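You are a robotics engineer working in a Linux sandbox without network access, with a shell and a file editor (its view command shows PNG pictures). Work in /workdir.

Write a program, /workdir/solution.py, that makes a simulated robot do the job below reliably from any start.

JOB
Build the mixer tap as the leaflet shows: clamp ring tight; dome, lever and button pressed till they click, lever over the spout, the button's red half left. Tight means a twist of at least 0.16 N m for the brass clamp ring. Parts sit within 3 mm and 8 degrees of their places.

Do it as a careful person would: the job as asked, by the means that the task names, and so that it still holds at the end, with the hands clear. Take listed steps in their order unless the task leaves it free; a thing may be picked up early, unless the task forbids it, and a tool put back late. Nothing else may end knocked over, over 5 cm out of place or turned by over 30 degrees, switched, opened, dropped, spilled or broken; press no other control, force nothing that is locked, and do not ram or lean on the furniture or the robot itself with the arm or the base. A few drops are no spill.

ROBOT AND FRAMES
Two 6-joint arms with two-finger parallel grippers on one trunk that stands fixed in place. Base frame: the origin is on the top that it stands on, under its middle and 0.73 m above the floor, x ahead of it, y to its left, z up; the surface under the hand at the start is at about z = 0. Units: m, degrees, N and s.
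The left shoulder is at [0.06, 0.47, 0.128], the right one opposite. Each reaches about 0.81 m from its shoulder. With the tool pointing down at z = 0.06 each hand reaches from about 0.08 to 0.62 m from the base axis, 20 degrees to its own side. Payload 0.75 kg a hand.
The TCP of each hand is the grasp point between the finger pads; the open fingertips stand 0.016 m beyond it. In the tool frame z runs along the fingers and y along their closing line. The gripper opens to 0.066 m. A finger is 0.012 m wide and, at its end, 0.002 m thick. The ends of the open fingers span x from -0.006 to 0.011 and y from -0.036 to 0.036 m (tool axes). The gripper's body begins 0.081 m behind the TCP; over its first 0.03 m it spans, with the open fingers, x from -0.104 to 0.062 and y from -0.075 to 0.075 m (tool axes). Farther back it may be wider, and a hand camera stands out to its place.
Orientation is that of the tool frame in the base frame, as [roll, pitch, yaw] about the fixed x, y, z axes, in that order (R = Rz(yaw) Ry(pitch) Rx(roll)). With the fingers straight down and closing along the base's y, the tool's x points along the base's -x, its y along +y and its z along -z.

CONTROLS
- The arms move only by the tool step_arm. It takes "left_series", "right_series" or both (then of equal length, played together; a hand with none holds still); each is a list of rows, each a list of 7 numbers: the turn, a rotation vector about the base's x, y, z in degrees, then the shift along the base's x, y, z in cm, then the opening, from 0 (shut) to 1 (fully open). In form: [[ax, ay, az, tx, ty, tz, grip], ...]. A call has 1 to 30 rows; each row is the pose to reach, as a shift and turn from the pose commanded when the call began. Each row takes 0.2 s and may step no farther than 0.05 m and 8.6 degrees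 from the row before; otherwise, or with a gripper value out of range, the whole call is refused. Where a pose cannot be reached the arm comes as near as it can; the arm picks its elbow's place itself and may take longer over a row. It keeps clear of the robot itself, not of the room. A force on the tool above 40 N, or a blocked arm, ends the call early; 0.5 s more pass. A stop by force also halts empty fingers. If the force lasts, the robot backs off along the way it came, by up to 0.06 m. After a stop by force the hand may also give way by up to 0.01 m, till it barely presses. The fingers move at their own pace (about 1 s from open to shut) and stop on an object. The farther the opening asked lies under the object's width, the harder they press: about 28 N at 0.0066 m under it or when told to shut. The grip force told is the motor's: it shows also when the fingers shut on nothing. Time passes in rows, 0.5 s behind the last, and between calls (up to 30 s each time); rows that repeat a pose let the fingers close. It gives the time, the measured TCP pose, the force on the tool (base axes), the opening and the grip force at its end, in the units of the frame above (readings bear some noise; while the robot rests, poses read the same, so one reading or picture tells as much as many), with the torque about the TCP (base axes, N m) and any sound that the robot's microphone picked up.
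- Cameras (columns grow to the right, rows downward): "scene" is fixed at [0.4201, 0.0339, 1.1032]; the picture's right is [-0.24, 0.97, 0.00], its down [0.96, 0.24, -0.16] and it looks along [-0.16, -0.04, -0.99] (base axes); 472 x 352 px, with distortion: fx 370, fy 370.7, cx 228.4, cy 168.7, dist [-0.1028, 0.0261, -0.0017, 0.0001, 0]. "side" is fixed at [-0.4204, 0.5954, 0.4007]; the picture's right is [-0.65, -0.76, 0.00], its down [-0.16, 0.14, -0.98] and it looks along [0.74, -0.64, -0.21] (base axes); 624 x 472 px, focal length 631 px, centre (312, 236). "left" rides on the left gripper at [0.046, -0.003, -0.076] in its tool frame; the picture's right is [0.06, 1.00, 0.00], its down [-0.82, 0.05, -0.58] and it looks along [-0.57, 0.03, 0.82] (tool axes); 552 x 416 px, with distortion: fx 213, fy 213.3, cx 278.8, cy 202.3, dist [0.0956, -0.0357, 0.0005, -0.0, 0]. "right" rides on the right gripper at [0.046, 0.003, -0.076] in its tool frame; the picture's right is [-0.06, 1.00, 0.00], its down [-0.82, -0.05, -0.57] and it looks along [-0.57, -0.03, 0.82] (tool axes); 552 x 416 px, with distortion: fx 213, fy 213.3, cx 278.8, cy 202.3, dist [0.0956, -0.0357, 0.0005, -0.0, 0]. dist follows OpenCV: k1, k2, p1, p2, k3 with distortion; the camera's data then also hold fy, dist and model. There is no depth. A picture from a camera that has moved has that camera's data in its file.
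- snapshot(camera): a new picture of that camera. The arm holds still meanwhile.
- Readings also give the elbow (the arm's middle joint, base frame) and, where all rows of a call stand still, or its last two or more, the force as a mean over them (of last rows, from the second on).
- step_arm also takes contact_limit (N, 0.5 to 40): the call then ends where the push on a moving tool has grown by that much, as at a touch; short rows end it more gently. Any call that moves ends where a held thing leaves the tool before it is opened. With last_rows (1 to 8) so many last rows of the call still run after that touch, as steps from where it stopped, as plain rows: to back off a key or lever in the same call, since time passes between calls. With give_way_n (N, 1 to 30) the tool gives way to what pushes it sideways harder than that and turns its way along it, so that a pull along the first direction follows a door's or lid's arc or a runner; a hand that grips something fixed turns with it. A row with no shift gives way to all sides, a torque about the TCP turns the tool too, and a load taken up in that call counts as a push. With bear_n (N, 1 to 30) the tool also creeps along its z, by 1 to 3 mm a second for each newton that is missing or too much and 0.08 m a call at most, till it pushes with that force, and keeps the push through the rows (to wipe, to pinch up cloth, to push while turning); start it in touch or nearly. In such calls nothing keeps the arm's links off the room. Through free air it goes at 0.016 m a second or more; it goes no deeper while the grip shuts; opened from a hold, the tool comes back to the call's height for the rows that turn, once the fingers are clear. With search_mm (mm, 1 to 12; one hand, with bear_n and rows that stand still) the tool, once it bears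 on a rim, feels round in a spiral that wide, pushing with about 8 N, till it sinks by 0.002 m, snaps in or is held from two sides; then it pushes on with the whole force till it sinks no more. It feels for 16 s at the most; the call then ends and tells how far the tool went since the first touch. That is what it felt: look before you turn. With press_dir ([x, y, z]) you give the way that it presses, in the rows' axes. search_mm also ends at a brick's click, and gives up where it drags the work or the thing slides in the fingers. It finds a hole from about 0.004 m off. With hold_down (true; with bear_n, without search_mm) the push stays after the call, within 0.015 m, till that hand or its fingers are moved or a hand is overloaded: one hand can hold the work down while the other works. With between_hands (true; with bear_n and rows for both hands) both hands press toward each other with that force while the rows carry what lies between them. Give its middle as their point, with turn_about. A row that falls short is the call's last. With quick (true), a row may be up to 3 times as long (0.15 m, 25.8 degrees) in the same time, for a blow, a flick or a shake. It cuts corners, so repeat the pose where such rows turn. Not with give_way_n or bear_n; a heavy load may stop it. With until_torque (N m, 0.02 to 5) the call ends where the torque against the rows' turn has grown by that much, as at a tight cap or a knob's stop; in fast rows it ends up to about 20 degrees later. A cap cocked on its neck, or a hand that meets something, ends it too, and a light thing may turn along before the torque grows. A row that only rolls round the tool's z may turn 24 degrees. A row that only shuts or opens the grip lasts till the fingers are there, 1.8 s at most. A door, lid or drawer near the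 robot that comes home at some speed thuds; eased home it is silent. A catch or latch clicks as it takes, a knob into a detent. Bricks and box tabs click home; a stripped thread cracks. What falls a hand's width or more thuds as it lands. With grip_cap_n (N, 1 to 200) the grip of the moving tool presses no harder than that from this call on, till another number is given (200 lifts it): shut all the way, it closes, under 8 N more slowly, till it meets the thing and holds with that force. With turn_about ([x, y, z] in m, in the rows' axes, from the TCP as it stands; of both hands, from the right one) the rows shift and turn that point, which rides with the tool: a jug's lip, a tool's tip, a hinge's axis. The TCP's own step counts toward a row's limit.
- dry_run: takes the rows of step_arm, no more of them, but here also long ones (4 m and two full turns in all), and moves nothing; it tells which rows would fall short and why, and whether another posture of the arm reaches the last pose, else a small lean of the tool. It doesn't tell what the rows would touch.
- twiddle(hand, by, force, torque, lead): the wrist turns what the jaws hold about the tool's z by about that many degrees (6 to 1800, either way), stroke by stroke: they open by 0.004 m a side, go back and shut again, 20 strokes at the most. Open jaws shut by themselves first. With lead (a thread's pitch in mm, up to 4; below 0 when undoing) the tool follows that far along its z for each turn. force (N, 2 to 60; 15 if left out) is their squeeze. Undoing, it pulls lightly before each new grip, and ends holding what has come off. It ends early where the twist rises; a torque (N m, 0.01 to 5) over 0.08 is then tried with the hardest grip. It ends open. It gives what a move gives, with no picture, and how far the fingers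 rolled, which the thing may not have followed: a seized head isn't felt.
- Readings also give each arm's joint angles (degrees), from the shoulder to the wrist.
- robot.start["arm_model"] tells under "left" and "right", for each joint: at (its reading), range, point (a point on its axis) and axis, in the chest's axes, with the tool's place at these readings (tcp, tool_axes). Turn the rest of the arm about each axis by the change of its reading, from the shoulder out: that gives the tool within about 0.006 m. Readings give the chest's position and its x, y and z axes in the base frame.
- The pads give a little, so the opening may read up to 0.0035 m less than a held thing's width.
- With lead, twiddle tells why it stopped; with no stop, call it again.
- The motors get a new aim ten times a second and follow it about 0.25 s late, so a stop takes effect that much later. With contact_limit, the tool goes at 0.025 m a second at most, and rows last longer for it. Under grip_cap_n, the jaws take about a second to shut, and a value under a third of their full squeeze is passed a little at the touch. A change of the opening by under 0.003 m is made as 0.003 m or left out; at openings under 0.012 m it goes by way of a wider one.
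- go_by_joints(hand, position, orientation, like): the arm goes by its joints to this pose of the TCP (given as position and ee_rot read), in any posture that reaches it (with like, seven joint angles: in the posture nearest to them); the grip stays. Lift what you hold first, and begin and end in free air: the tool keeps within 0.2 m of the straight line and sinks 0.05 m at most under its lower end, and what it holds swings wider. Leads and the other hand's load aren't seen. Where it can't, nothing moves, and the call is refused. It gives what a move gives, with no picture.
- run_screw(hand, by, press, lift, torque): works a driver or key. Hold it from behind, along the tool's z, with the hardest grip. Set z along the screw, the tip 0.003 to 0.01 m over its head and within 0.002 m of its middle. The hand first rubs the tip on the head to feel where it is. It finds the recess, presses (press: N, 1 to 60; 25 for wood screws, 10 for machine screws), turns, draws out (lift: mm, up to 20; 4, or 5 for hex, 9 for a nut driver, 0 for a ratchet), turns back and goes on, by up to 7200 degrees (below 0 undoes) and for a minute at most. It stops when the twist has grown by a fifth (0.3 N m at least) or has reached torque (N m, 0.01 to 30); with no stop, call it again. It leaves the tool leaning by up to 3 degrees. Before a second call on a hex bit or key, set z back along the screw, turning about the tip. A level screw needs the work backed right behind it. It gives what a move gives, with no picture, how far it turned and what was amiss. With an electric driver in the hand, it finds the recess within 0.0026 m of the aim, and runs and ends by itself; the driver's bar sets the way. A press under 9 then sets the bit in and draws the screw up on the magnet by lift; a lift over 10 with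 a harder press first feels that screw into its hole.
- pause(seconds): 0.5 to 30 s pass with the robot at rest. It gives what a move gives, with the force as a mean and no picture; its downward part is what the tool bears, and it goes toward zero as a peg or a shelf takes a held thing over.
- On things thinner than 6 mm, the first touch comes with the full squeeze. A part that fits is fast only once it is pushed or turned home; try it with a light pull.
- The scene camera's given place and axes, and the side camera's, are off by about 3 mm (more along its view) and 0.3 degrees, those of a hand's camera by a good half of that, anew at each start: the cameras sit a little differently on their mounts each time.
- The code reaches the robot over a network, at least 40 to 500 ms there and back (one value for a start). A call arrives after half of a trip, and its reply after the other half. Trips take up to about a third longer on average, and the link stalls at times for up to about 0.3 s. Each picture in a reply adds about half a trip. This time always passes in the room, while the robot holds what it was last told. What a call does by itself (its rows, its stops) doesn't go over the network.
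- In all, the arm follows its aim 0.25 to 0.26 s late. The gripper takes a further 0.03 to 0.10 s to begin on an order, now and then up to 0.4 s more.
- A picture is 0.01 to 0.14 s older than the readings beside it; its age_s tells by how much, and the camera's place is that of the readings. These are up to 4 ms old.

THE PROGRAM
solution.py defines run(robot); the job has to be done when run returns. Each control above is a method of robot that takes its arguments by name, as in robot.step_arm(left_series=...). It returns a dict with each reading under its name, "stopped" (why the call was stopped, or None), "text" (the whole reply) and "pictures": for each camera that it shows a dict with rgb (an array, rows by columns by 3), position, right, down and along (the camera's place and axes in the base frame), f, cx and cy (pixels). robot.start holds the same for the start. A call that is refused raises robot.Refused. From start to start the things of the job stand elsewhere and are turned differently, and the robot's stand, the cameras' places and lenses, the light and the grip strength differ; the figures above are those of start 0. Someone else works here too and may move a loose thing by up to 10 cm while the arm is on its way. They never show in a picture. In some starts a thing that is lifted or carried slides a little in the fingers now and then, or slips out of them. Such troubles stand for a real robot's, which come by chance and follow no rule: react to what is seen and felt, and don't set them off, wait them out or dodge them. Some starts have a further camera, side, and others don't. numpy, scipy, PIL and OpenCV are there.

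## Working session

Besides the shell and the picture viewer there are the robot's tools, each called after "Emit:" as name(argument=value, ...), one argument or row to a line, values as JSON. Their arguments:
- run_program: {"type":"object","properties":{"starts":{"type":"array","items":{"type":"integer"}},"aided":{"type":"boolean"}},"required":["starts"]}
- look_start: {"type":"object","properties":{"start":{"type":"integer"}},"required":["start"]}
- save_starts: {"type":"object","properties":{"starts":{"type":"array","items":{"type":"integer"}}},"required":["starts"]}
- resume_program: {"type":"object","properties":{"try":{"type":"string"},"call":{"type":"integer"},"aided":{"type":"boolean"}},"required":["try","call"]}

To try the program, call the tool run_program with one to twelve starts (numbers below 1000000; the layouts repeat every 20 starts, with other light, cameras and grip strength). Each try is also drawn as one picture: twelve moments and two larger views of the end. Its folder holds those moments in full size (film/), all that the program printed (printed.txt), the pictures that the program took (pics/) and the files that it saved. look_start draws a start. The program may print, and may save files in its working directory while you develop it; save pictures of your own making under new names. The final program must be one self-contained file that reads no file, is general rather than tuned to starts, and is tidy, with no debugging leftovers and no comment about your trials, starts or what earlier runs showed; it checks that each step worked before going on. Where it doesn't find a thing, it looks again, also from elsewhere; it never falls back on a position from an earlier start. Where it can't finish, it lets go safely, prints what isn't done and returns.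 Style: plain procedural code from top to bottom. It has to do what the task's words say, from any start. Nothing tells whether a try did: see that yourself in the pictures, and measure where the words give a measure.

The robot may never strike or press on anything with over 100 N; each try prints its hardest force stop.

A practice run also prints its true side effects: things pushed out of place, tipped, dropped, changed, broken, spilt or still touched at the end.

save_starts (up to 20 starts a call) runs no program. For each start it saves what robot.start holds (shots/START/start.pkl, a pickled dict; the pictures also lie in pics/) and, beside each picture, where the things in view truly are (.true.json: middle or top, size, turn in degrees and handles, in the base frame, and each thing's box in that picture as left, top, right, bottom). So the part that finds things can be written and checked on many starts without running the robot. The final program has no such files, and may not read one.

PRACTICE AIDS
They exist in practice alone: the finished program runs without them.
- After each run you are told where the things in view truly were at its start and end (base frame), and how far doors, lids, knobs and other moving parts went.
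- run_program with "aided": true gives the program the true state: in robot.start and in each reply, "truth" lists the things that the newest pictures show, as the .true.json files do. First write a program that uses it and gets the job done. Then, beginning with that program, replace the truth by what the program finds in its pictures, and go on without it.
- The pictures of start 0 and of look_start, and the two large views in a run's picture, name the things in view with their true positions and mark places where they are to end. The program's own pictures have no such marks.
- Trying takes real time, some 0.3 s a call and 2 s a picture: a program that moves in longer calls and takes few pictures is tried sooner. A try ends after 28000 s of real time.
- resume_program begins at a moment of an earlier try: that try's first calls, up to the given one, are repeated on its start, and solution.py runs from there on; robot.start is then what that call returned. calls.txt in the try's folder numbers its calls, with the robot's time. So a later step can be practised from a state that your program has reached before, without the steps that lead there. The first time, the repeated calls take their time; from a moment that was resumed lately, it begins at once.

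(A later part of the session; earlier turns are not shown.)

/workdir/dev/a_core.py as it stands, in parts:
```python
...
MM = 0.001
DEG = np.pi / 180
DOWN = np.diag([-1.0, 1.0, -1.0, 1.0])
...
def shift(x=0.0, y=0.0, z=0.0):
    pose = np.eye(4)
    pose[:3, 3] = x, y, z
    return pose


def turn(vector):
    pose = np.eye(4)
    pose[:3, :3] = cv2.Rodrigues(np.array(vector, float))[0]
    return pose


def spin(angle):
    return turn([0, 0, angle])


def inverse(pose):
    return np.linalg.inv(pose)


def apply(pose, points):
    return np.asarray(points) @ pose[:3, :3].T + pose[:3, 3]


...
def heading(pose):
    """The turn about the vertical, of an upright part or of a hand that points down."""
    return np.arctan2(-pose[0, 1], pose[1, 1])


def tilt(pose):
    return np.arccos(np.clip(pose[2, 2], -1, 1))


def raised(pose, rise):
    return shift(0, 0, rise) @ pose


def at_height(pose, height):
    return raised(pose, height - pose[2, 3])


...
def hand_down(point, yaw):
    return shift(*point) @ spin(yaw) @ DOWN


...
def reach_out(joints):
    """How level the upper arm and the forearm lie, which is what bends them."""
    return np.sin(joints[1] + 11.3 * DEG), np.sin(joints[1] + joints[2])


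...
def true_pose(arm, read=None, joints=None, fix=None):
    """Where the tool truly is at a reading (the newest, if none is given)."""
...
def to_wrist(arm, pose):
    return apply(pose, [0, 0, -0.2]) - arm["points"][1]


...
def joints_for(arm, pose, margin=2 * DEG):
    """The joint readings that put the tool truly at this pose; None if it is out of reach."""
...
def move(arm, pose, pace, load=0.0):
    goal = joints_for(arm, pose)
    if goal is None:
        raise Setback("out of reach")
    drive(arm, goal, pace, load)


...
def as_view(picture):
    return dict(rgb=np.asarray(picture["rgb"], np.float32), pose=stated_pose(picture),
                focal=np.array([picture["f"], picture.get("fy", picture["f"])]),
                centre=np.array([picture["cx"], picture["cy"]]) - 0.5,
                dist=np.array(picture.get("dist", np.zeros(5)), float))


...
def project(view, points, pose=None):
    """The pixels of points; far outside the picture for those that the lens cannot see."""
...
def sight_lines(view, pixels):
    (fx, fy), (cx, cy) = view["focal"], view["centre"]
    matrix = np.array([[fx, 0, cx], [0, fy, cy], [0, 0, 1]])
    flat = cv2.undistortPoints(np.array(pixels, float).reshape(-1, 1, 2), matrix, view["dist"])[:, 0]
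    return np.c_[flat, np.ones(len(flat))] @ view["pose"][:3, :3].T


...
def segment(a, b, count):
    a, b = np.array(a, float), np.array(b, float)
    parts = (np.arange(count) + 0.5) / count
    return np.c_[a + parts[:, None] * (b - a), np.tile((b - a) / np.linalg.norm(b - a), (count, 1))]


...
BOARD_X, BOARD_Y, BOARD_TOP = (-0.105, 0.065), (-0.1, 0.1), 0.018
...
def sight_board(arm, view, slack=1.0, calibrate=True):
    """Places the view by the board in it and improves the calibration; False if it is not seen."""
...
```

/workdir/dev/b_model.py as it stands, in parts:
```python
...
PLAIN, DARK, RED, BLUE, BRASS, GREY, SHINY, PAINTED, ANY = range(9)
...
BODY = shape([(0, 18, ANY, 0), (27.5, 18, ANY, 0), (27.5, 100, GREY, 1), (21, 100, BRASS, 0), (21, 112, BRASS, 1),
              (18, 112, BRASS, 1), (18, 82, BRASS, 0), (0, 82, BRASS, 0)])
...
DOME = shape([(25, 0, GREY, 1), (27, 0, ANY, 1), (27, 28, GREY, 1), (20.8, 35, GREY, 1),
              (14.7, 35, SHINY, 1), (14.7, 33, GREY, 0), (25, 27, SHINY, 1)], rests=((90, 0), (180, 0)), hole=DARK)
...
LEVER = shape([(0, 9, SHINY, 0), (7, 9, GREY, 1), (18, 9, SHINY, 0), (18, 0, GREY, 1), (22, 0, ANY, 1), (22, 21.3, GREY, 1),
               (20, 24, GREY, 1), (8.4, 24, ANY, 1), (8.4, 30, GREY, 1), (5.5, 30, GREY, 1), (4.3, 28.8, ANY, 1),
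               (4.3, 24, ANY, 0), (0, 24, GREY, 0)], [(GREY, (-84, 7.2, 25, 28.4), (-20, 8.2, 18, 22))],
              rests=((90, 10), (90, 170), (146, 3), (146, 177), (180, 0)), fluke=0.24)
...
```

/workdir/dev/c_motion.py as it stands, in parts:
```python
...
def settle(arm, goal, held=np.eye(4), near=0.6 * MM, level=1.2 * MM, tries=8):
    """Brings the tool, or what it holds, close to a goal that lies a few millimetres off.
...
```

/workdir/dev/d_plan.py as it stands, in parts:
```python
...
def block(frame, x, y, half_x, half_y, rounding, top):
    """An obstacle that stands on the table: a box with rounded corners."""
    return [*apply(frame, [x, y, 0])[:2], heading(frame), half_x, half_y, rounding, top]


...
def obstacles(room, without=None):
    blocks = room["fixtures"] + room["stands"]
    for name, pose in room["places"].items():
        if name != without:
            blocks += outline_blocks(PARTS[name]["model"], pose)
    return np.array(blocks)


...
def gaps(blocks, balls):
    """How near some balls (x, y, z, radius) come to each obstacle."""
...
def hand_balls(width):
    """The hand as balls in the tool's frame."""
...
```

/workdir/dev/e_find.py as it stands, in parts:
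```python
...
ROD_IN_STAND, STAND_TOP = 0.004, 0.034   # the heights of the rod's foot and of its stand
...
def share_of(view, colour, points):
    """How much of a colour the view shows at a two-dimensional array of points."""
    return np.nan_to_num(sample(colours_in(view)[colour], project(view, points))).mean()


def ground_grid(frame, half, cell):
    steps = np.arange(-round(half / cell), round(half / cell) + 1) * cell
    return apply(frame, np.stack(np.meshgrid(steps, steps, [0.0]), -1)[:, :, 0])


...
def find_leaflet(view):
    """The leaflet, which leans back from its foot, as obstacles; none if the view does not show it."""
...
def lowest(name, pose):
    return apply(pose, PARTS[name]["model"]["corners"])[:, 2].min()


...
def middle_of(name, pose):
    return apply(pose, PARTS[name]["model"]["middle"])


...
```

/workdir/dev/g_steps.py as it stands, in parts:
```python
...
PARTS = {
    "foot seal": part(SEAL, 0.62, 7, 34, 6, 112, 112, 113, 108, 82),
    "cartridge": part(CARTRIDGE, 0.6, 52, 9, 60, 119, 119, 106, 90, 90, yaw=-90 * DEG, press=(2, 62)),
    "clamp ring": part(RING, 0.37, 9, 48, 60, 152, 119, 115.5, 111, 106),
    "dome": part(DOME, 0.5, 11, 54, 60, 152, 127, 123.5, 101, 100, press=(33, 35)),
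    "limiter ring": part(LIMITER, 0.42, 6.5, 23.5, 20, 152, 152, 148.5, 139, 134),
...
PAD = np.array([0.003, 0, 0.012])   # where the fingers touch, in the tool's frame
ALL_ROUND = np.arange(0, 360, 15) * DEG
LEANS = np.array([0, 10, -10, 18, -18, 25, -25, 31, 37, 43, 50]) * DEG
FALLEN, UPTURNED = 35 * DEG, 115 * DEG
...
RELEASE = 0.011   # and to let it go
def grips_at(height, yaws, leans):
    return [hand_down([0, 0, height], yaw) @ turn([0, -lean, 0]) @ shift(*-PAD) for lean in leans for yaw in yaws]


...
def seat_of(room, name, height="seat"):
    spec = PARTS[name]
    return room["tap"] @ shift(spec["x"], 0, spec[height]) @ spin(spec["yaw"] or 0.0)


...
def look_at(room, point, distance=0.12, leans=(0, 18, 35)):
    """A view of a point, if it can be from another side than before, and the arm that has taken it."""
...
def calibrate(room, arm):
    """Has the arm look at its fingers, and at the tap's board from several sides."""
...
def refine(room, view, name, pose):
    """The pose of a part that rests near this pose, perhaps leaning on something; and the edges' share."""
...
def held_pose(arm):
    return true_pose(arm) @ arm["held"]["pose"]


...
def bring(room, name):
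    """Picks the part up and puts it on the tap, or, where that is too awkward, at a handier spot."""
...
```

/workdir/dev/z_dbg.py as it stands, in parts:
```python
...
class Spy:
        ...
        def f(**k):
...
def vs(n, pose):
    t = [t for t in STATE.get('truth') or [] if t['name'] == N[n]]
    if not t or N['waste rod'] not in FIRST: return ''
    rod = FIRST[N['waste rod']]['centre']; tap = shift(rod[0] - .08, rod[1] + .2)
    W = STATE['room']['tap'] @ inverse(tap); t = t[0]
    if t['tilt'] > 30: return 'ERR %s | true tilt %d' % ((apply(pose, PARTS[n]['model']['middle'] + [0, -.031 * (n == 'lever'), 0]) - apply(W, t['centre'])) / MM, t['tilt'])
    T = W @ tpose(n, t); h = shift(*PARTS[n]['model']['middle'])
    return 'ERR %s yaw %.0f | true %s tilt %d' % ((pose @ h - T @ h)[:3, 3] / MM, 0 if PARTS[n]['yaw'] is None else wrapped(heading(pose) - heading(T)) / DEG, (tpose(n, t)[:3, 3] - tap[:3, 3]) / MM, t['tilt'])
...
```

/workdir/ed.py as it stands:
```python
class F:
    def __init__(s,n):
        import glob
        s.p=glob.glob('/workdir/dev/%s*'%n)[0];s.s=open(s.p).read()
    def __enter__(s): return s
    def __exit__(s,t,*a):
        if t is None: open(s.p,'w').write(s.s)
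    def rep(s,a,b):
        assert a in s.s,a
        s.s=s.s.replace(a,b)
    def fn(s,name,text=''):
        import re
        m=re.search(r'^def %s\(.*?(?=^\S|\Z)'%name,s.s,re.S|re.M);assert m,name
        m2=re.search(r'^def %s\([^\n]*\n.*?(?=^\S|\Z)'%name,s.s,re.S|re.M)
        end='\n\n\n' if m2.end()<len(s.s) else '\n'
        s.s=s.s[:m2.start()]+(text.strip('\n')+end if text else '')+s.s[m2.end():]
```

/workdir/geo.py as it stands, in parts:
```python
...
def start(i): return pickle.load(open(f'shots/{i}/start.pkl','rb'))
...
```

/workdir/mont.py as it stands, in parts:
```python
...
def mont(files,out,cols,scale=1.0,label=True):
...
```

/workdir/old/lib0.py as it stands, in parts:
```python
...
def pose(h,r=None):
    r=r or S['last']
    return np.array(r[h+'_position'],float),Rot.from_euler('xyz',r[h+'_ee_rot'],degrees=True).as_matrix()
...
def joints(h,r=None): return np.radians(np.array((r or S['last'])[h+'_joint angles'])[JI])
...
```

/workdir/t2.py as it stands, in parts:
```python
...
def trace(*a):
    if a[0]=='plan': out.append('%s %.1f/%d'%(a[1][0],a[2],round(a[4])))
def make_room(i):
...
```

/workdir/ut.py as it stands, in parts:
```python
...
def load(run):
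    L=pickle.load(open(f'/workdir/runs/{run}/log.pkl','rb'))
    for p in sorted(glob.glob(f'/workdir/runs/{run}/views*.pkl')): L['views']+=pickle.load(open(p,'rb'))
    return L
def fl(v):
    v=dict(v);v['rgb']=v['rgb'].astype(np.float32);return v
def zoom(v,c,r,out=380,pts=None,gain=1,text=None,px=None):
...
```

View /workdir/v/m.png

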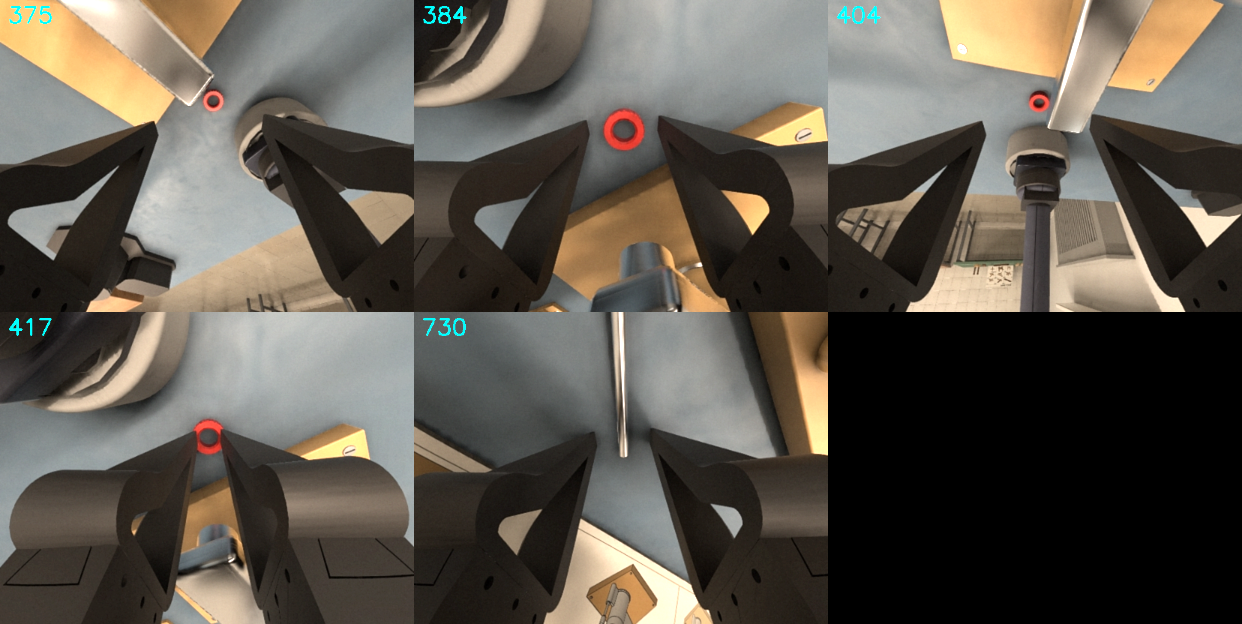

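```bash
cd /workdir && python3 - <<'E'
from ed import F
with F('d_') as f:
    f.fn('tap_blocks','''
def tap_blocks(tap):
    """The board, the spout, the body, the rod's tube, and the walls behind and beside the table."""
    return [block(tap, -0.02, 0, 0.085, 0.1, 0, BOARD_TOP), block(tap, -0.07, 0, 0.052, 0.016, 0, 0.085),
            block(tap, 0, 0, 0, 0, 0.0275, 0.1), block(tap, 0.05, 0, 0, 0, 0.007, 0.06),
            block(tap, 1.4, 0, 1, 9, 0, 9), block(tap, 0, -1.71, 9, 1, 0, 9)]
''')
    f.rep('for x in (low, (low + high) / 2, high) for y in (0.1 * back, thick)]','for x in np.linspace(low, high, 3 + back // 30) for y in (0.1 * back, thick)]')
    f.rep('''    if joints is None:
        return np.inf
''','''    if joints is None or gaps(blocks, elbow_ball(arm, joints)).min() < 0:
        return np.inf
''')
    f.rep('''def carried(balls''','''def elbow_ball(arm, joints):
    out, swing = reach_out(joints)[0], -arm["side"] * joints[0]
    upper_arm = 0.306 * np.array([out * np.cos(swing), out * np.sin(swing), np.sqrt(1 - out ** 2)])
    return np.array([[*(arm["points"][1] + upper_arm), 0.06]])


def carried(balls''')
    f.rep('''    the source and each goal are a pose of the part and how far it has to rise there; widths are the
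    openings at the source and at the goal."""''','''    the source and each goal are a pose of the part and how far it has to rise there; widths are the
    openings before the grip, in it and after it."""''')
    f.rep('''    taking, leaving = (hand_balls(min(0.066, width)) for width in np.broadcast_to(widths, 2))
''','''    coming, holding, leaving = (hand_balls(min(0.066, width)) for width in np.broadcast_to(widths, 3))
    taking = np.vstack([coming, holding])
''')
with F('g_') as f:
    f.rep('widths = opening, width + RELEASE','widths = opening, width - 0.01, width + RELEASE')
    f.rep('''def look_at(room, point, distance=0.12, leans=(0, 18, 35)):''','''def look_at(room, point, distance=0.12, leans=(0, 18, 35), sides=ALL_ROUND):''')
    f.rep('yaws = [yaw for yaw in ALL_ROUND if all(','yaws = [yaw for yaw in sides if all(')
    f.rep('''        pose, share = refine(room, view, name, pose)
        if share > (0.38''','''        pose, share = refine(room, view, name, pose)
        share = 0.5 if name == "waste rod" else share   # a thin mirror's edges tell little
        if share > (0.38''')
    f.rep('''    screens = [(BODY, room["tap"])]
    if name == "waste rod":   # from the spout's side the lever hides it
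        room["looks"].append((middle_of(name, resting), heading(room["tap"])))
        screens += [(DOME, room["places"]["dome"]), (LEVER, room["places"]["lever"])]
''','')
    f.rep('view["in the way"] = screens','view["in the way"] = [(BODY, room["tap"])]')
    f.rep('''def sight_on_tap(room, name):
    """The part's pose if it is on the tap, however badly; else None."""
''','''def sight_in_tube(room):
    """The rod's pose if a look from the side shows its knob over the tube, against the board; else None."""
    seat, sides = seat_of(room, "waste rod"), ALL_ROUND[np.abs(np.sin(ALL_ROUND)) > 0.8] + heading(room["tap"])
    view, arm = look_at(room, apply(seat, [0, 0, 0.07]), 0.08, (0, -15, -30, 37, 45), sides)
    sight_board(arm, view)
    knob = ground_grid(raised(seat, 0.09), 0.004, 0.001)
    trace("on tap", share_of(view, SHINY, knob), share_of(view, "wood", knob), vs("waste rod", seat))
    return seat if share_of(view, SHINY, knob) > 0.3 + share_of(view, "wood", knob) else None


def sight_on_tap(room, name):
    """The part's pose if it is on the tap, however badly; else None."""
    if name == "waste rod":
        return sight_in_tube(room)
''')
    f.rep('''    rise = 0.045 if lowest(name, pose) < 2 * BOARD_TOP else spec["over"] + 0.012 - pose[2, 3]
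    move(arm, raised(true_pose(arm), rise), 0.015)
''','''    rise = 0.045 if lowest(name, pose) < 2 * BOARD_TOP else spec["over"] + 0.012 - pose[2, 3]
    if name == "waste rod" and tilt(pose) < FALLEN:   # the mouth of its stand sets it straight in the fingers
        move(arm, at_height(pose, STAND_TOP - 0.012) @ inverse(held), 0.008)
        settle(arm, at_height(pose, STAND_TOP - 0.006), held, 0.5 * MM, 2 * MM)
        rise = 0.024
    move(arm, raised(true_pose(arm), rise), 0.015)
''')
    f.rep('''        settle(arm, raised(aim, 0.002), held["pose"], 2 * MM, 2 * MM)
''','''        settle(arm, at_height(aim, max(aim[2, 3], held_pose(arm)[2, 3] + 0.003) + 0.002), held["pose"], 2 * MM, 2 * MM)
''')
E
cat t2.py; python3 t2.py | cut -c1-200
```

```text
"""plans for all layouts from truth"""
from ut import *
import copy,time
class R0: start=pickle.load(open('shots/0/start.pkl','rb'))
tap0=np.eye(4);arms0=[new_arm(R0,n,tap0) for n in ('left','right')]
room0={"robot": R0, "tap": tap0, "arms": arms0, "fixtures": robot_blocks(arms0), "stands": [], "places": {},"done": [], "looks": [], "found": [], "times": Counter(), "scene offset": np.eye(4)}
out=[]
def trace(*a):
    if a[0]=='plan': out.append('%s %.1f/%d'%(a[1][0],a[2],round(a[4])))
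def make_room(i):
    room=copy.deepcopy(room0);T=truth(i);r=T[N['waste rod']]['centre']
    room['handled']=[];room['tap']=tap=shift(r[0]-.08,r[1]+.2)
    for a in room['arms']: a['tap']=tap;a['fix'][:]=0;a['parked']=True
    S=pickle.load(open(f'shots/{i}/start.pkl','rb'));scene=as_view(S['pictures']['scene'])
    room['fixtures']=robot_blocks(room['arms'])+tap_blocks(tap)+find_leaflet(scene)
    st=shift(*r[:2]);room['stands']=[block(st,0,0,.014,.014,0,STAND_TOP),block(tap,0,-.19,.02,.02,0,.012)]
    room['places']={n:tpose(n,T[N[n]]) for n in PARTS if N[n] in T}
    return room
def take(*a): pass
def put_on(*a): out.append('|')
def put_down(room,arm,goal): out.append('>'+str(np.rint(goal[:2,3]*1000)));room['places'][n]=goal;bring(room,n)
import ut;ut.take=take;ut.put_on=put_on;ut.trace=trace;ut.put_down=put_down
if __name__=='__main__':
  for i in range(20):
    room=make_room(i);out.clear();t=time.time()
    for n in PARTS:
        try: bring(room,n)
        except Setback: out.append('FAIL')
        except KeyError: out.append('?')
        room['places'][n]=seat_of(room,n);room['done'].append(n)
    print(i,' '.join(out),'%.0fs'%(time.time()-t))
0 l 0.5/10 r 1.6/18 | r 0.8/18 l 1.4/18 | l 1.5/18 l 1.8/10 | l 2.1/18 r 2.4/10 | r 1.4/18 l 1.8/10 | r 1.0/18 r 1.9/18 | r 1.5/10 r 1.9/10 | r 3.9/18 r 4.3/18 | 3s
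1 l 0.5/10 l 2.5/18 | l 0.8/10 l 1.0/10 | l 1.2/10 l 1.5/10 | l 1.9/10 l 3.8/25 | l 1.2/10 l 1.5/10 | l 0.7/10 r 5.1/31 r 0.4/0 >[150.  60.] l 0.7/10 l 1.0/10 | l 0.9/10 r 5.4/31 r 1.1/0 >[150.   0.] 
2 r 0.4/0 l 1.4/0 | l 0.4/0 l 0.4/0 | r 1.0/0 l 1.4/10 | r 1.7/0 r 2.0/10 | l 0.9/0 l 1.4/0 | r 0.6/0 r 1.1/10 | r 0.5/0 r 1.1/0 | r 0.8/0 r 0.8/0 | 5s
3 l 0.4/0 l 0.8/10 | l 0.4/0 l 0.6/0 | l 1.0/0 l 1.3/10 | l 1.7/0 r 2.8/10 | l 0.9/0 l 1.4/10 | l 0.6/0 r 1.6/10 | l 0.5/0 r 1.5/10 | l 0.7/10 r 3.5/18 | 4s
4 l 0.4/0 l 0.6/0 | l 0.4/0 l 0.5/0 | l 1.0/0 l 1.4/10 | l 1.7/0 r 2.8/18 | l 0.9/0 l 1.3/10 | l 0.6/0 r 4.2/25 | l 0.5/0 r 0.7/0 >[100. -60.] l 0.5/0 l 0.5/0 | l 0.7/0 r 4.8/18 | 6s
5 l 0.5/10 l 0.9/10 | r 0.8/18 l 1.6/10 | l 1.5/18 l 1.7/10 | l 2.1/18 r 2.4/10 | r 1.4/18 l 1.8/10 | r 1.0/18 r 1.5/10 | r 1.5/10 r 1.9/10 | r 3.9/18 r 4.3/18 | 4s
6 l 0.4/0 l 0.9/10 | l 0.4/0 l 0.5/0 | l 1.0/0 l 1.0/0 | l 1.7/0 r 3.6/18 | l 0.9/0 l 1.3/10 | l 0.6/0 r 1.5/10 | l 0.5/0 r 2.1/10 | l 0.7/10 r 3.5/18 | 5s
7 l 0.5/10 l 1.5/10 | r 0.8/18 l 1.4/18 | l 1.5/18 l 1.7/10 | l 2.1/18 r 2.4/10 | r 1.4/18 l 1.8/10 | r 1.0/18 r 0.9/10 >[ 150. -120.] r 1.0/18 r 2.1/10 | r 1.5/10 r 1.7/10 | r 3.9/18 r 4.3/18 | 5s
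8 l 0.4/0 l 0.8/10 | l 0.4/0 l 0.4/0 | l 1.0/0 l 1.2/0 | l 1.7/0 l 1.7/0 | l 0.9/0 l 1.4/10 | l 0.6/0 r 0.7/0 >[150.   0.] l 0.6/0 l 0.7/0 | l 0.5/0 r 3.0/0 >[150.   0.] l 0.5/0 l 0.5/0 | l 0.7/0 l 5.
9 l 0.4/0 l 0.4/0 | l 0.5/10 l 0.7/0 | l 1.2/10 l 1.4/10 | l 1.9/10 r 2.1/10 | l 1.0/0 FAIL r 0.7/10 r 0.8/0 | l 0.8/10 r 0.9/0 | r 1.3/0 r 1.3/0 | 7s
10 r 0.4/0 l 1.0/10 | r 0.4/0 l 1.1/10 | r 1.0/0 l 1.4/10 | r 1.7/0 r 2.0/10 | r 0.9/0 l 1.5/10 | r 0.6/0 r 1.0/10 | r 0.5/0 r 1.0/0 | r 0.7/10 r 0.7/0 | 6s
11 l 0.4/0 l 0.6/0 | l 0.4/0 l 0.5/0 | l 1.0/0 l 2.0/10 | l 1.7/0 r 2.6/10 | l 0.9/0 l 1.3/10 | l 0.6/0 r 1.3/10 | l 0.5/0 FAIL l 0.7/10 r 3.5/18 | 6s
12 l 0.4/0 l 0.9/10 | l 0.5/10 l 0.7/0 | l 1.2/10 l 1.4/10 | l 1.9/10 r 2.1/10 | l 1.0/0 r 1.1/0 | r 0.7/10 r 1.1/10 | l 0.8/10 r 4.5/10 | r 1.3/0 r 1.3/0 | 6s
13 l 0.5/10 l 0.9/10 | l 0.8/10 l 1.0/10 | l 1.2/10 l 1.5/10 | l 1.9/10 l 2.0/10 | l 1.2/10 l 1.5/10 | l 0.7/10 r 0.4/0 >[150.   0.] l 0.7/10 l 1.0/10 | l 0.9/10 l 5.5/31 r 3.4/25 | l 3.2/18 r 7.9/37 
14 r 0.5/10 r 1.2/10 | r 0.8/10 l 4.0/25 | r 1.2/10 l 3.6/25 | r 1.9/10 r 2.2/10 | r 1.2/10 r 1.5/10 | r 0.7/10 r 1.2/10 | r 0.9/10 r 1.3/10 | r 3.2/18 r 3.6/18 | 4s
15 l 0.4/0 l 0.8/10 | l 0.4/0 l 1.2/10 | l 1.0/0 l 1.3/10 | l 1.7/0 l 2.6/18 | l 0.9/0 l 2.1/10 | l 0.6/0 r 7.3/37 r 0.7/0 >[200. -60.] l 0.6/0 l 0.8/0 | l 0.5/0 l 1.7/10 | l 0.7/10 l 3.7/31 | 6s
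16 l 0.5/10 l 0.9/10 | r 0.8/18 l 1.6/18 | l 1.5/18 l 1.7/10 | l 2.1/18 r 2.4/10 | r 1.4/18 l 1.9/10 | r 1.0/18 r 1.3/10 | r 1.5/10 l 1.7/10 | r 3.9/18 r 4.3/18 | 4s
17 l 0.5/10 l 0.9/10 | r 0.8/18 l 1.4/10 | l 1.5/18 l 2.0/18 | l 2.1/18 r 2.4/10 | r 1.4/18 l 1.8/10 | r 1.0/18 r 1.6/10 | r 1.5/10 r 1.7/10 | r 3.9/18 r 4.3/18 | 4s
18 l 0.4/0 l 0.8/10 | l 0.4/0 l 0.5/0 | l 1.0/0 l 1.3/10 | l 1.7/0 l 2.0/10 | l 0.9/0 l 1.1/0 | l 0.6/0 r 2.6/18 | l 0.5/0 r 6.6/18 r 1.2/10 >[100. -60.] l 0.5/0 l 0.5/0 | l 0.7/0 r 4.8/18 | 8s
19 l 0.4/0 l 0.8/10 | l 0.4/0 l 0.5/0 | l 1.0/0 l 1.4/10 | l 1.7/0 l 2.0/10 | l 0.9/0 l 1.0/0 | l 0.6/0 r 3.3/18 | l 0.5/0 r 4.1/18 | l 0.7/0 r 4.8/18 | 5s
```

```bash
cd /workdir && cat > t17.py <<'E'
from t2 import *
for i,n in ((9,'limiter ring'),(11,'button')):
    room=make_room(i)
    for m in PARTS:
        if m==n: break
        room['places'][m]=seat_of(room,m);room['done'].append(m)
    pose=room['places'][n];spec=PARTS[n];blocks=obstacles(room,n)
    if spec['yaw'] is None: pose=pose@spin(-heading(pose))
    res=[]
    balls=np.vstack([hand_balls(spec['width']+.008),hand_balls(spec['width']-.01)]);tips=balls[:,2]>0
    for lean in LEANS:
        for yaw in ALL_ROUND:
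            g=grips_at(spec['pad'],[yaw],[lean])[0];P=carried(balls,pose@g)
            G=gaps(blocks,P[~tips]);T=gaps(blocks,P[tips])
            k=np.argmin([gaps(blocks,p[None]).min() for p in P[~tips]])
            res.append((min(G.min()-.002,T.min()+.0005),round(lean/DEG),round(heading(pose@g)/DEG),round(G.min()/MM,1),G.argmin(),balls[~tips][k]/MM,round(T.min()/MM,1),T.argmin(),[(joints_for(a,pose@g,10*DEG) is not None, round(np.linalg.norm(to_wrist(a,raised(pose@g,.05))),3)) for a in room['arms']]))
    res.sort(key=lambda r:-r[0])
    print(i,n)
    for r in res[:9]: print(*r[1:])
E
python3 t17.py | sed 's/np.float64//g'
```

```text
9 limiter ring
43 -75 2.0 1 [-24.  -38.8 -34.    0. ] -0.5 0 [(False, (0.329)), (False, (0.628))]
50 -75 2.7 1 [-24.  -38.8 -34.    0. ] -0.7 0 [(False, (0.308)), (False, (0.644))]
50 -90 0.5 7 [-9.  24.5  0.   0. ] -0.7 0 [(False, (0.304)), (False, (0.65))]
43 -90 -1.6 7 [-9.  24.5  0.   0. ] -0.5 0 [(False, (0.326)), (False, (0.634))]
50 -105 -3.0 7 [-9.  24.5  0.   0. ] -0.7 0 [(False, (0.316)), (False, (0.648))]
37 -90 -3.4 7 [-9.  24.5  0.   0. ] -0.3 0 [(False, (0.346)), (False, (0.619))]
0 150 -3.5 2 [ -84.   10. -108.   20.] 2.5 0 [(True, (0.476)), (True, (0.507))]
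31 -90 -3.8 7 [-13.4  28.7 -10.    0. ] -0.1 7 [(False, (0.367)), (False, (0.603))]
-25 90 -4.2 7 [ 16.8 -28.7 -10.    0. ] -0.1 7 [(False, (0.383)), (True, (0.59))]
11 button
25 84 10.0 6 [ -9.  -14.6   0.    0. ] 2.1 6 [(False, (0.652)), (False, (0.387))]
18 84 9.1 6 [ -9.  -14.6   0.    0. ] 1.3 6 [(False, (0.632)), (True, (0.411))]
10 99 7.9 6 [ -9.  -14.6   0.    0. ] 0.9 6 [(False, (0.61)), (True, (0.443))]
-25 -96 3.2 40 [ -55.   10. -108.   20.] 1.3 6 [(False, (0.656)), (False, (0.381))]
-10 -96 4.1 40 [ -55.   10. -108.   20.] 0.5 6 [(False, (0.612)), (True, (0.434))]
10 84 7.9 6 [ -9.  -14.6   0.    0. ] 0.4 6 [(False, (0.607)), (True, (0.439))]
0 -81 6.0 6 [ 13.8 -14.6   0.    0. ] 0.2 6 [(True, (0.581)), (True, (0.468))]
0 -96 6.0 6 [ 13.8 -14.6   0.    0. ] -0.3 6 [(True, (0.581)), (True, (0.468))]
10 -81 3.9 6 [ 13.8 -14.6   0.    0. ] -0.3 6 [(True, (0.545)), (True, (0.497))]
```

```bash
cd /workdir && cat > t17.py <<'E'
from t2 import *
for i,n in ((9,'limiter ring'),):
    room=make_room(i)
    for m in PARTS:
        if m==n: break
        room['places'][m]=seat_of(room,m);room['done'].append(m)
    pose=room['places'][n];spec=PARTS[n];blocks=obstacles(room,n)[1:]
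    if spec['yaw'] is None: pose=pose@spin(-heading(pose))
    res=[]
    balls=np.vstack([hand_balls(spec['width']+.008),hand_balls(spec['width']-.004)])
    for roll in (0,-8,8):
     res=[]
     for lean in np.arange(-36,46,4)*DEG:
        for yaw in np.arange(0,360,5)*DEG:
            g=hand_down([0, 0, spec['pad']], yaw) @ turn([0, -lean, 0]) @turn([roll*DEG,0,0])@ shift(*-PAD);P=carried(balls,pose@g)
            G=gaps(blocks,P)
            if G.min()<-.004: continue
            ok=[a['name'] for a in room['arms'] if joints_for(a,pose@g,6*DEG) is not None and np.linalg.norm(to_wrist(a,raised(pose@g,.05)))<.595]
            k=np.argmin([gaps(blocks,p[None]).min() for p in P])
            if ok: res.append((G.min(),round(lean/DEG),round(heading(pose@g)/DEG),round(G.min()/MM,1),G.argmin()+1,balls[k]/MM,ok))
     res.sort(key=lambda r:-r[0])
     print(i,n,roll)
     for r in res[:7]: print(*r[1:])
E
python3 t17.py | sed 's/np.float64//g'; python3 - <<'E'
from ut import *
L=load('033_start149');room=L['rooms']['limiter ring'][1];ims=[]
S=np.vstack([segment([-122,-16,z],[-122,16,z],12)[:,:3] for z in (85,62)]+[segment([-122,y,85],[-60,y,85],20)[:,:3] for y in (-16,16)])*MM
a=np.arange(0,360,6)*DEG
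M=np.vstack([np.c_[r*np.cos(a),r*np.sin(a),0*a+z] for r,z in ((.052,.06),(.045,.11))])
for V in L['views']:
    if V['call'] in (375,401,404,427):
        ims.append(zoom(fl(V['view']),[.075,0.005,.07],.075,380,text=V['call'],pts=[apply(room['tap'],S),M],gain=1.3))
mont(ims,'v/m.png',4,1)
E
```

```text
9 limiter ring 0
0 -25 1.0 7 [-24.   14.8 -34.    0. ] ['left', 'right']
-4 -25 -0.4 7 [-24.   14.8 -34.    0. ] ['left', 'right']
4 150 -0.9 7 [ 48.   0. -84.  15.] ['left', 'right']
4 -25 -1.7 2 [ 48.   0. -84.  15.] ['left', 'right']
0 -30 -1.7 7 [-24.   14.8 -34.    0. ] ['left', 'right']
0 -20 -1.7 2 [ 48.   0. -84.  15.] ['left', 'right']
-4 -20 -2.3 7 [-24.  -14.8 -34.    0. ] ['left', 'right']
9 limiter ring -8
0 150 -1.0 2 [-12.  60. -96.  15.] ['left', 'right']
4 141 -1.8 7 [ 48.   0. -84.  15.] ['left', 'right']
4 151 -1.8 7 [ 48.   0. -84.  15.] ['left', 'right']
4 156 -1.8 7 [ 48.   0. -84.  15.] ['left', 'right']
4 161 -1.8 7 [ 48.   0. -84.  15.] ['left', 'right']
4 166 -1.8 7 [ 48.   0. -84.  15.] ['left', 'right']
4 146 -1.8 7 [ 48.   0. -84.  15.] ['left', 'right']
9 limiter ring 8
0 -30 1.7 7 [-24.  -14.8 -34.    0. ] ['left', 'right']
4 -21 1.6 7 [-24.  -14.8 -34.    0. ] ['left', 'right']
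0 -35 0.7 7 [-24.   14.8 -34.    0. ] ['left', 'right']
4 -26 0.6 2 [ 12. -60. -96.  15.] ['left', 'right']
4 -16 0.3 7 [-24.  -14.8 -34.    0. ] ['left', 'right']
0 -25 -0.0 7 [-24.  -14.8 -34.    0. ] ['left', 'right']
-4 -34 -1.0 7 [-24.   14.8 -34.    0. ] ['left', 'right']
```

View /workdir/v/m.png

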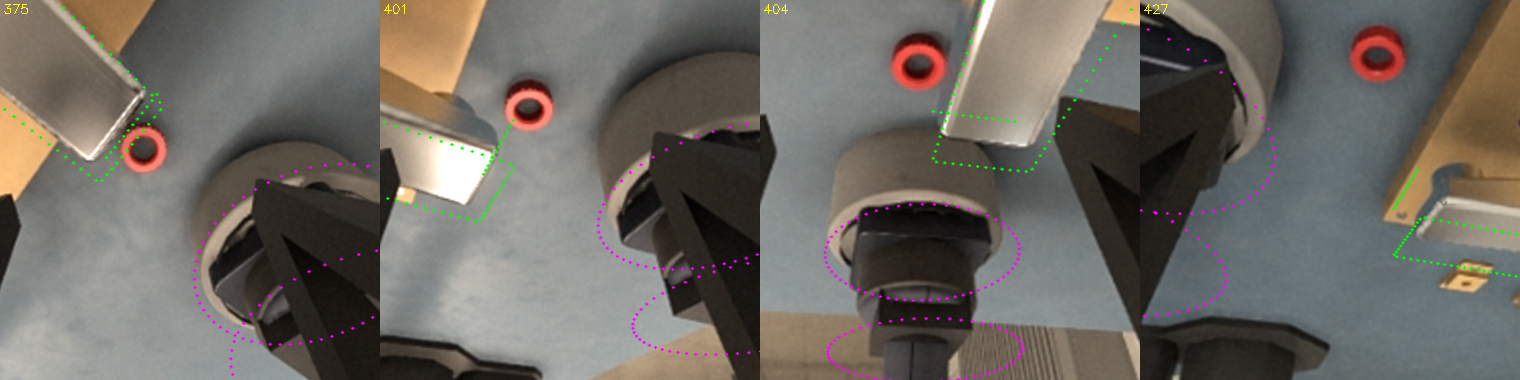

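```bash
cd /workdir && python3 - <<'E'
from ut import *
L=load('033_start149');room=L['rooms']['limiter ring'][1];ims=[]
Vs={V['call']:fl(V['view']) for V in L['views']}
def px(c,p):
    v=Vs[c];C=np.array([.075,.005,.07]);uv=project(v,C);r=.075*v['focal'][0]/apply(inverse(v['pose']),C)[2];s=380/(2*r)
    return uv+(np.array([p[0]%380,p[1]])-190)/s
def tri(obs):
    A=np.zeros((3,3));b=np.zeros(3)
    for c,p in obs:
        d=sight_lines(Vs[c],[px(c,p)])[0];d/=np.linalg.norm(d);M=np.eye(3)-np.outer(d,d);A+=M;b+=M@Vs[c]['pose'][:3,3]
    return np.linalg.solve(A,b)
for o in ([(375,(143,94)),(401,(496,155)),(404,(944,135))],[(375,(90,160)),(401,(468,204)),(404,(1030,146))]):
    print(apply(inverse(room['tap']),tri(o))/MM)
print(room['tap'][:3,3]/MM)
a=np.arange(0,360,5)*DEG;off=room['tap'][:3,3]-[.235,0,0]
def circ(*rz): return np.vstack([np.c_[r*np.cos(a),r*np.sin(a),0*a+z] for r,z in rz])*MM+off
for c in (404,375):
    ims.append(zoom(Vs[c],[.0,0.005,.07],.08,520,text=c,pts=[circ((50,0),(50,48)),circ((35,80)),circ((25,120))],gain=1.8))
S=pickle.load(open('shots/0/start.pkl','rb'));v=as_view(S['pictures']['side']);off=0
ims.append(zoom(v,[0,0,.09],.11,520,pts=[circ((50,0),(50,48)),circ((35,80)),circ((25,120))],gain=1.8))
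mont(ims,'v/m.png',3,1)
E
```

```text
[-122.5   -0.7   65.4]
[-109.6   -0.8   94.8]
[228.8   6.8   0. ]
```

View /workdir/v/m.png

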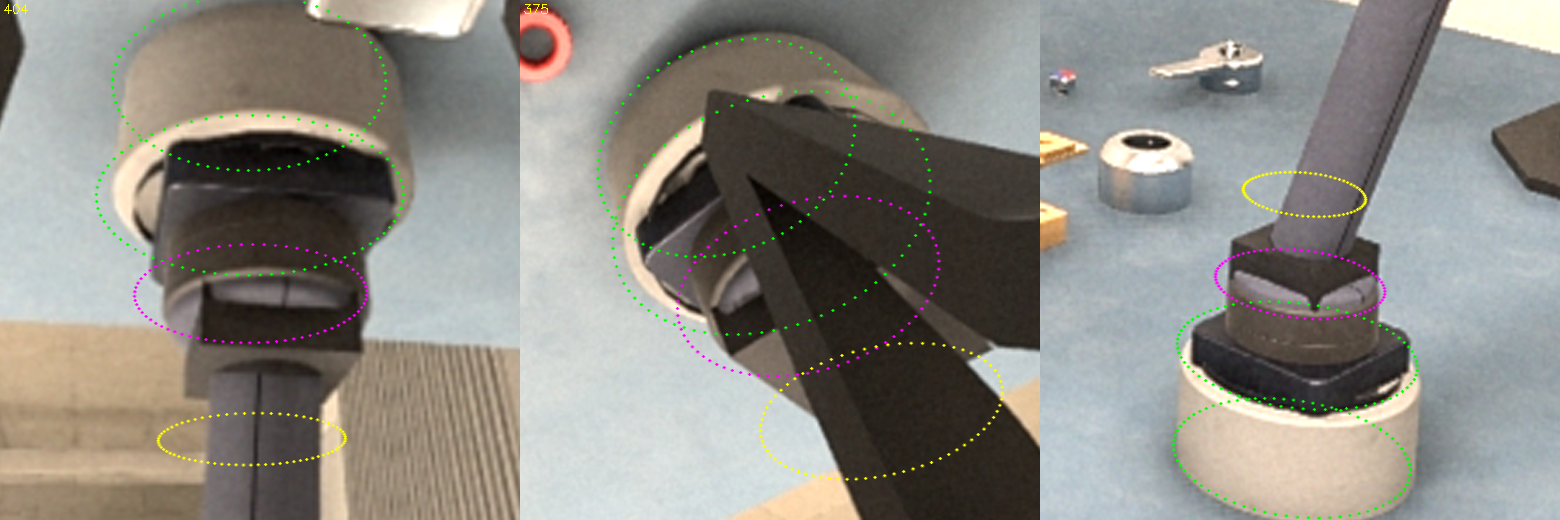

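```bash
cd /workdir && python3 - <<'E'
from ut import *
L=load('033_start149');room=L['rooms']['limiter ring'][1];ims=[]
Vs={V['call']:fl(V['view']) for V in L['views']}
def px(c,p):
    v=Vs[c];C=np.array([.075,.005,.07]);uv=project(v,C);r=.075*v['focal'][0]/apply(inverse(v['pose']),C)[2];s=380/(2*r)
    return uv+(np.array([p[0]%380,p[1]])-190)/s
def tri(obs):
    A=np.zeros((3,3));b=np.zeros(3)
    for c,p in obs:
        d=sight_lines(Vs[c],[px(c,p)])[0];d/=np.linalg.norm(d);M=np.eye(3)-np.outer(d,d);A+=M;b+=M@Vs[c]['pose'][:3,3]
    return np.linalg.solve(A,b)
for o in ([(375,(90,160)),(401,(496,155)),(404,(944,135))],[(375,(143,94)),(401,(468,204)),(404,(1030,146))]):
    print(apply(inverse(room['tap']),tri(o))/MM)
for c in (384,414,417,438):
    v=Vs[c];print(c,[ (apply(inverse(v['tool'])@room['tap'],np.array([-120,y,z])*MM)/MM).round().tolist() for y in (14,-14) for z in (78,68)],v['width'])
print(room['scene offset'][:2,3]/MM)
for r in sorted(glob.glob('runs/033_*')):
    room=pickle.load(open(r+'/log.pkl','rb'))['rooms']['dome'][1];t=room['tap'][:2,3]/MM;true=np.array([round((t[0]-35)/50)*50+35,round(t[1]/50)*50])
    print(t-true,room['scene offset'][:2,3]/MM,(room['tap']-inverse(room['scene offset'])@room['tap'])[:2,3]/MM,room['arms'][0]['fix'][14:16]/MM)
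E
```

```text
[-122.    10.8   65.8]
[-110.8  -10.5   93.1]
384 [[-6.0, 11.0, -62.0], [-8.0, 11.0, -53.0], [-20.0, -13.0, -65.0], [-22.0, -13.0, -55.0]] 0.0436
414 [[-5.0, 12.0, -62.0], [-7.0, 12.0, -52.0], [-19.0, -12.0, -64.0], [-21.0, -12.0, -54.0]] 0.0436
417 [[-14.0, 6.0, -44.0], [-16.0, 6.0, -34.0], [-27.0, -19.0, -45.0], [-28.0, -19.0, -35.0]] 0.0156
438 [[-5.0, 7.0, -62.0], [-6.0, 7.0, -52.0], [-19.0, -18.0, -64.0], [-20.0, -18.0, -54.0]] 0.043
[-4.5  8.1]
[-2.8  0.8] [3.5 5. ] [3.4 5.7] [-1.9 -3. ]
[-1.2  4.3] [ 2.8 -1.8] [2.1 0.4] [-1.   0.2]
[2.8 6.1] [-0.9 -3.2] [-2.  -0.2] [11.4 10.8]
[ 5.2 -0.2] [ 2.9 -2.3] [ 2.9 -2.3] [ 8.6 -1.1]
[-10.2   3.9] [-8.5  7.1] [-8.5  8.1] [-15.7   4.8]
[-1.2 -1.4] [-9.  -8.4] [-8.8 -8.9] [ 1.  -0.2]
[-6.2  6.8] [-4.5  8.1] [-4.4 11.6] [2.8 8.5]
[ 4.9 -1.6] [ 0.5 -8.2] [ 0.5 -8.4] [0.8 0. ]
[5.7 0.8] [ 6.6 -1.8] [ 6.6 -1.2] [10.2  4.1]
[-8.   3.8] [-11.2   8.5] [-11.    9.8] [-19.    2.6]
[7.6 1.6] [ 4.6 -0.6] [4.6 0.9] [18.7  1. ]
[10.  -4.3] [-1.2 -1.5] [-1.2 -5.8] [ 8.4 -7.7]
```

```bash
cd /workdir && python3 - <<'E'
from ed import F
with F('d_') as f:
    f.fn('robot_blocks','''
def robot_blocks(arms, base=np.eye(4)):
    """The table, the camera mast with its foot, and the arms' bases."""
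    mast = [block(base, 0, 0, 0, 0, 0.052, 0.06), block(base, 0, 0, 0, 0, 0.035, 0.105),
            block(base, -0.08, 0, 0.075, 0, 0.025, 1)]
    bases = [block(base, *arm["points"][0][:2], 0, 0, 0.1, 0.2) for arm in arms]
    return [block(base, 0, 0, 9, 9, 0, 0)] + mast + bases
''')
    f.fn('strain','''
def strain(arm, blocks, balls, pose, rise):
    """How awkward it is to take this pose and rise from it; infinite where it can't be done."""
    stretch = max(np.linalg.norm(to_wrist(arm, raised(pose, up))) for up in (0, rise))
    if stretch > 0.595:
        return np.inf
    placed, tips = carried(balls, pose), balls[:, 2] > 0
    tip_gaps = gaps(blocks, placed[tips]) + 2.5 * MM   # the fingertips may brush things
    near = min(gaps(blocks, placed[~tips]).min(), tip_gaps[blocks[:, 6] > placed[:, 2].min()].min(initial=1))
    joints = joints_for(arm, pose, 10 * DEG) if near > 2 * MM else None
    if joints is None or gaps(blocks, elbow_ball(arm, joints)).min() < 0:
        return np.inf
    troubles = [(stretch - 0.56) / 0.025, (0.02 - near) / 0.01, tilt(pose @ DOWN) / (28 * DEG),
                (60 - joints[4] / DEG) / 20, abs(joints[5]) / (330 * DEG)]
    return (np.maximum(troubles, 0) ** 2).sum()
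''')
with F('g_') as f:
    f.rep('widths = opening, width - 0.01, width + RELEASE','widths = opening, width - 0.006, width + RELEASE')
    f.rep('''    fixed = robot_blocks(room["arms"])
    room["fixtures"] = fixed + tap_blocks(room["tap"]) + find_leaflet(scene)
''','''    room["fixtures"] += tap_blocks(room["tap"]) + find_leaflet(scene)
''')
    f.rep('''    room["fixtures"] = fixed + tap_blocks(room["tap"]) + find_leaflet(scene)
    calibrate(room, left)
''','''    calibrate(room, left)
    base = shift(*np.mean([right["fix"][14:16], left["fix"][14:16], room["scene offset"][:2, 3]], axis=0))
    room["fixtures"] = robot_blocks(room["arms"], base) + tap_blocks(room["tap"]) + find_leaflet(scene)
''')
E
python3 t17.py | sed 's/np.float64//g' | head -8
cat > t18.py <<'E'
"""feasibility under measuring noise, and after a part was moved"""
from t2 import *
import t2
rng=np.random.default_rng(int(sys.argv[2]));mode=sys.argv[1];bad=tot=0
for i in range(20):
    base=make_room(i)
    for n in PARTS:
        for k in range(3 if n in base['places'] else 0):
            room=copy.deepcopy(base);p=room['places'][n]
            if mode=='noise': room['places'][n]=shift(*rng.normal(0,.0015,2))@p@spin(rng.normal(0,.04))
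            elif n=='waste rod': continue
            else:
                for _ in range(99):
                    a=rng.uniform(0,6.3);r=rng.uniform(.04,.1);q=shift(r*np.cos(a),r*np.sin(a))@p@spin(rng.normal(0,.4));C=apply(q,PARTS[n]['model']['corners'])
                    if gaps(obstacles(room,n)[1:],np.c_[C,0*C[:,0]]).min()>.008: break
                room['places'][n]=q
            t2.n=n;out.clear();tot+=1;q=room['places'][n]
            try: bring(room,n)
            except (Setback,RecursionError): bad+=1;print(i,n,q[:2,3]/MM,(q-room['tap'])[:2,3]/MM,*out[:4])
        base['places'][n]=seat_of(base,n);base['done'].append(n)
print(mode,bad,tot)
E
(python3 t18.py noise 0 > /tmp/a.txt &  python3 t18.py moved 0 > /tmp/b.txt; wait; cat /tmp/a.txt /tmp/b.txt)
```

```text
9 limiter ring 0
4 -20 3.8 7 [-24.  -14.8 -34.    0. ] ['left', 'right']
4 -25 2.3 7 [-24.   14.8 -34.    0. ] ['left', 'right']
8 -20 1.2 2 [ 48.   0. -84.  15.] ['left', 'right']
0 -25 1.0 7 [-24.   14.8 -34.    0. ] ['left', 'right']
4 -15 0.8 2 [ 48.   0. -84.  15.] ['left', 'right']
0 -20 0.7 7 [-24.  -14.8 -34.    0. ] ['left', 'right']
4 -30 -0.1 7 [-24.   14.8 -34.    0. ] ['left', 'right']
9 limiter ring [93.3 14.1] [-141.7   14.1] l 0.8/0
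9 limiter ring [92.5 15.7] [-142.5   15.7] l 0.8/0
9 limiter ring [90.8 12.2] [-144.2   12.2] l 0.8/0
noise 3 480
moved 0 420
```

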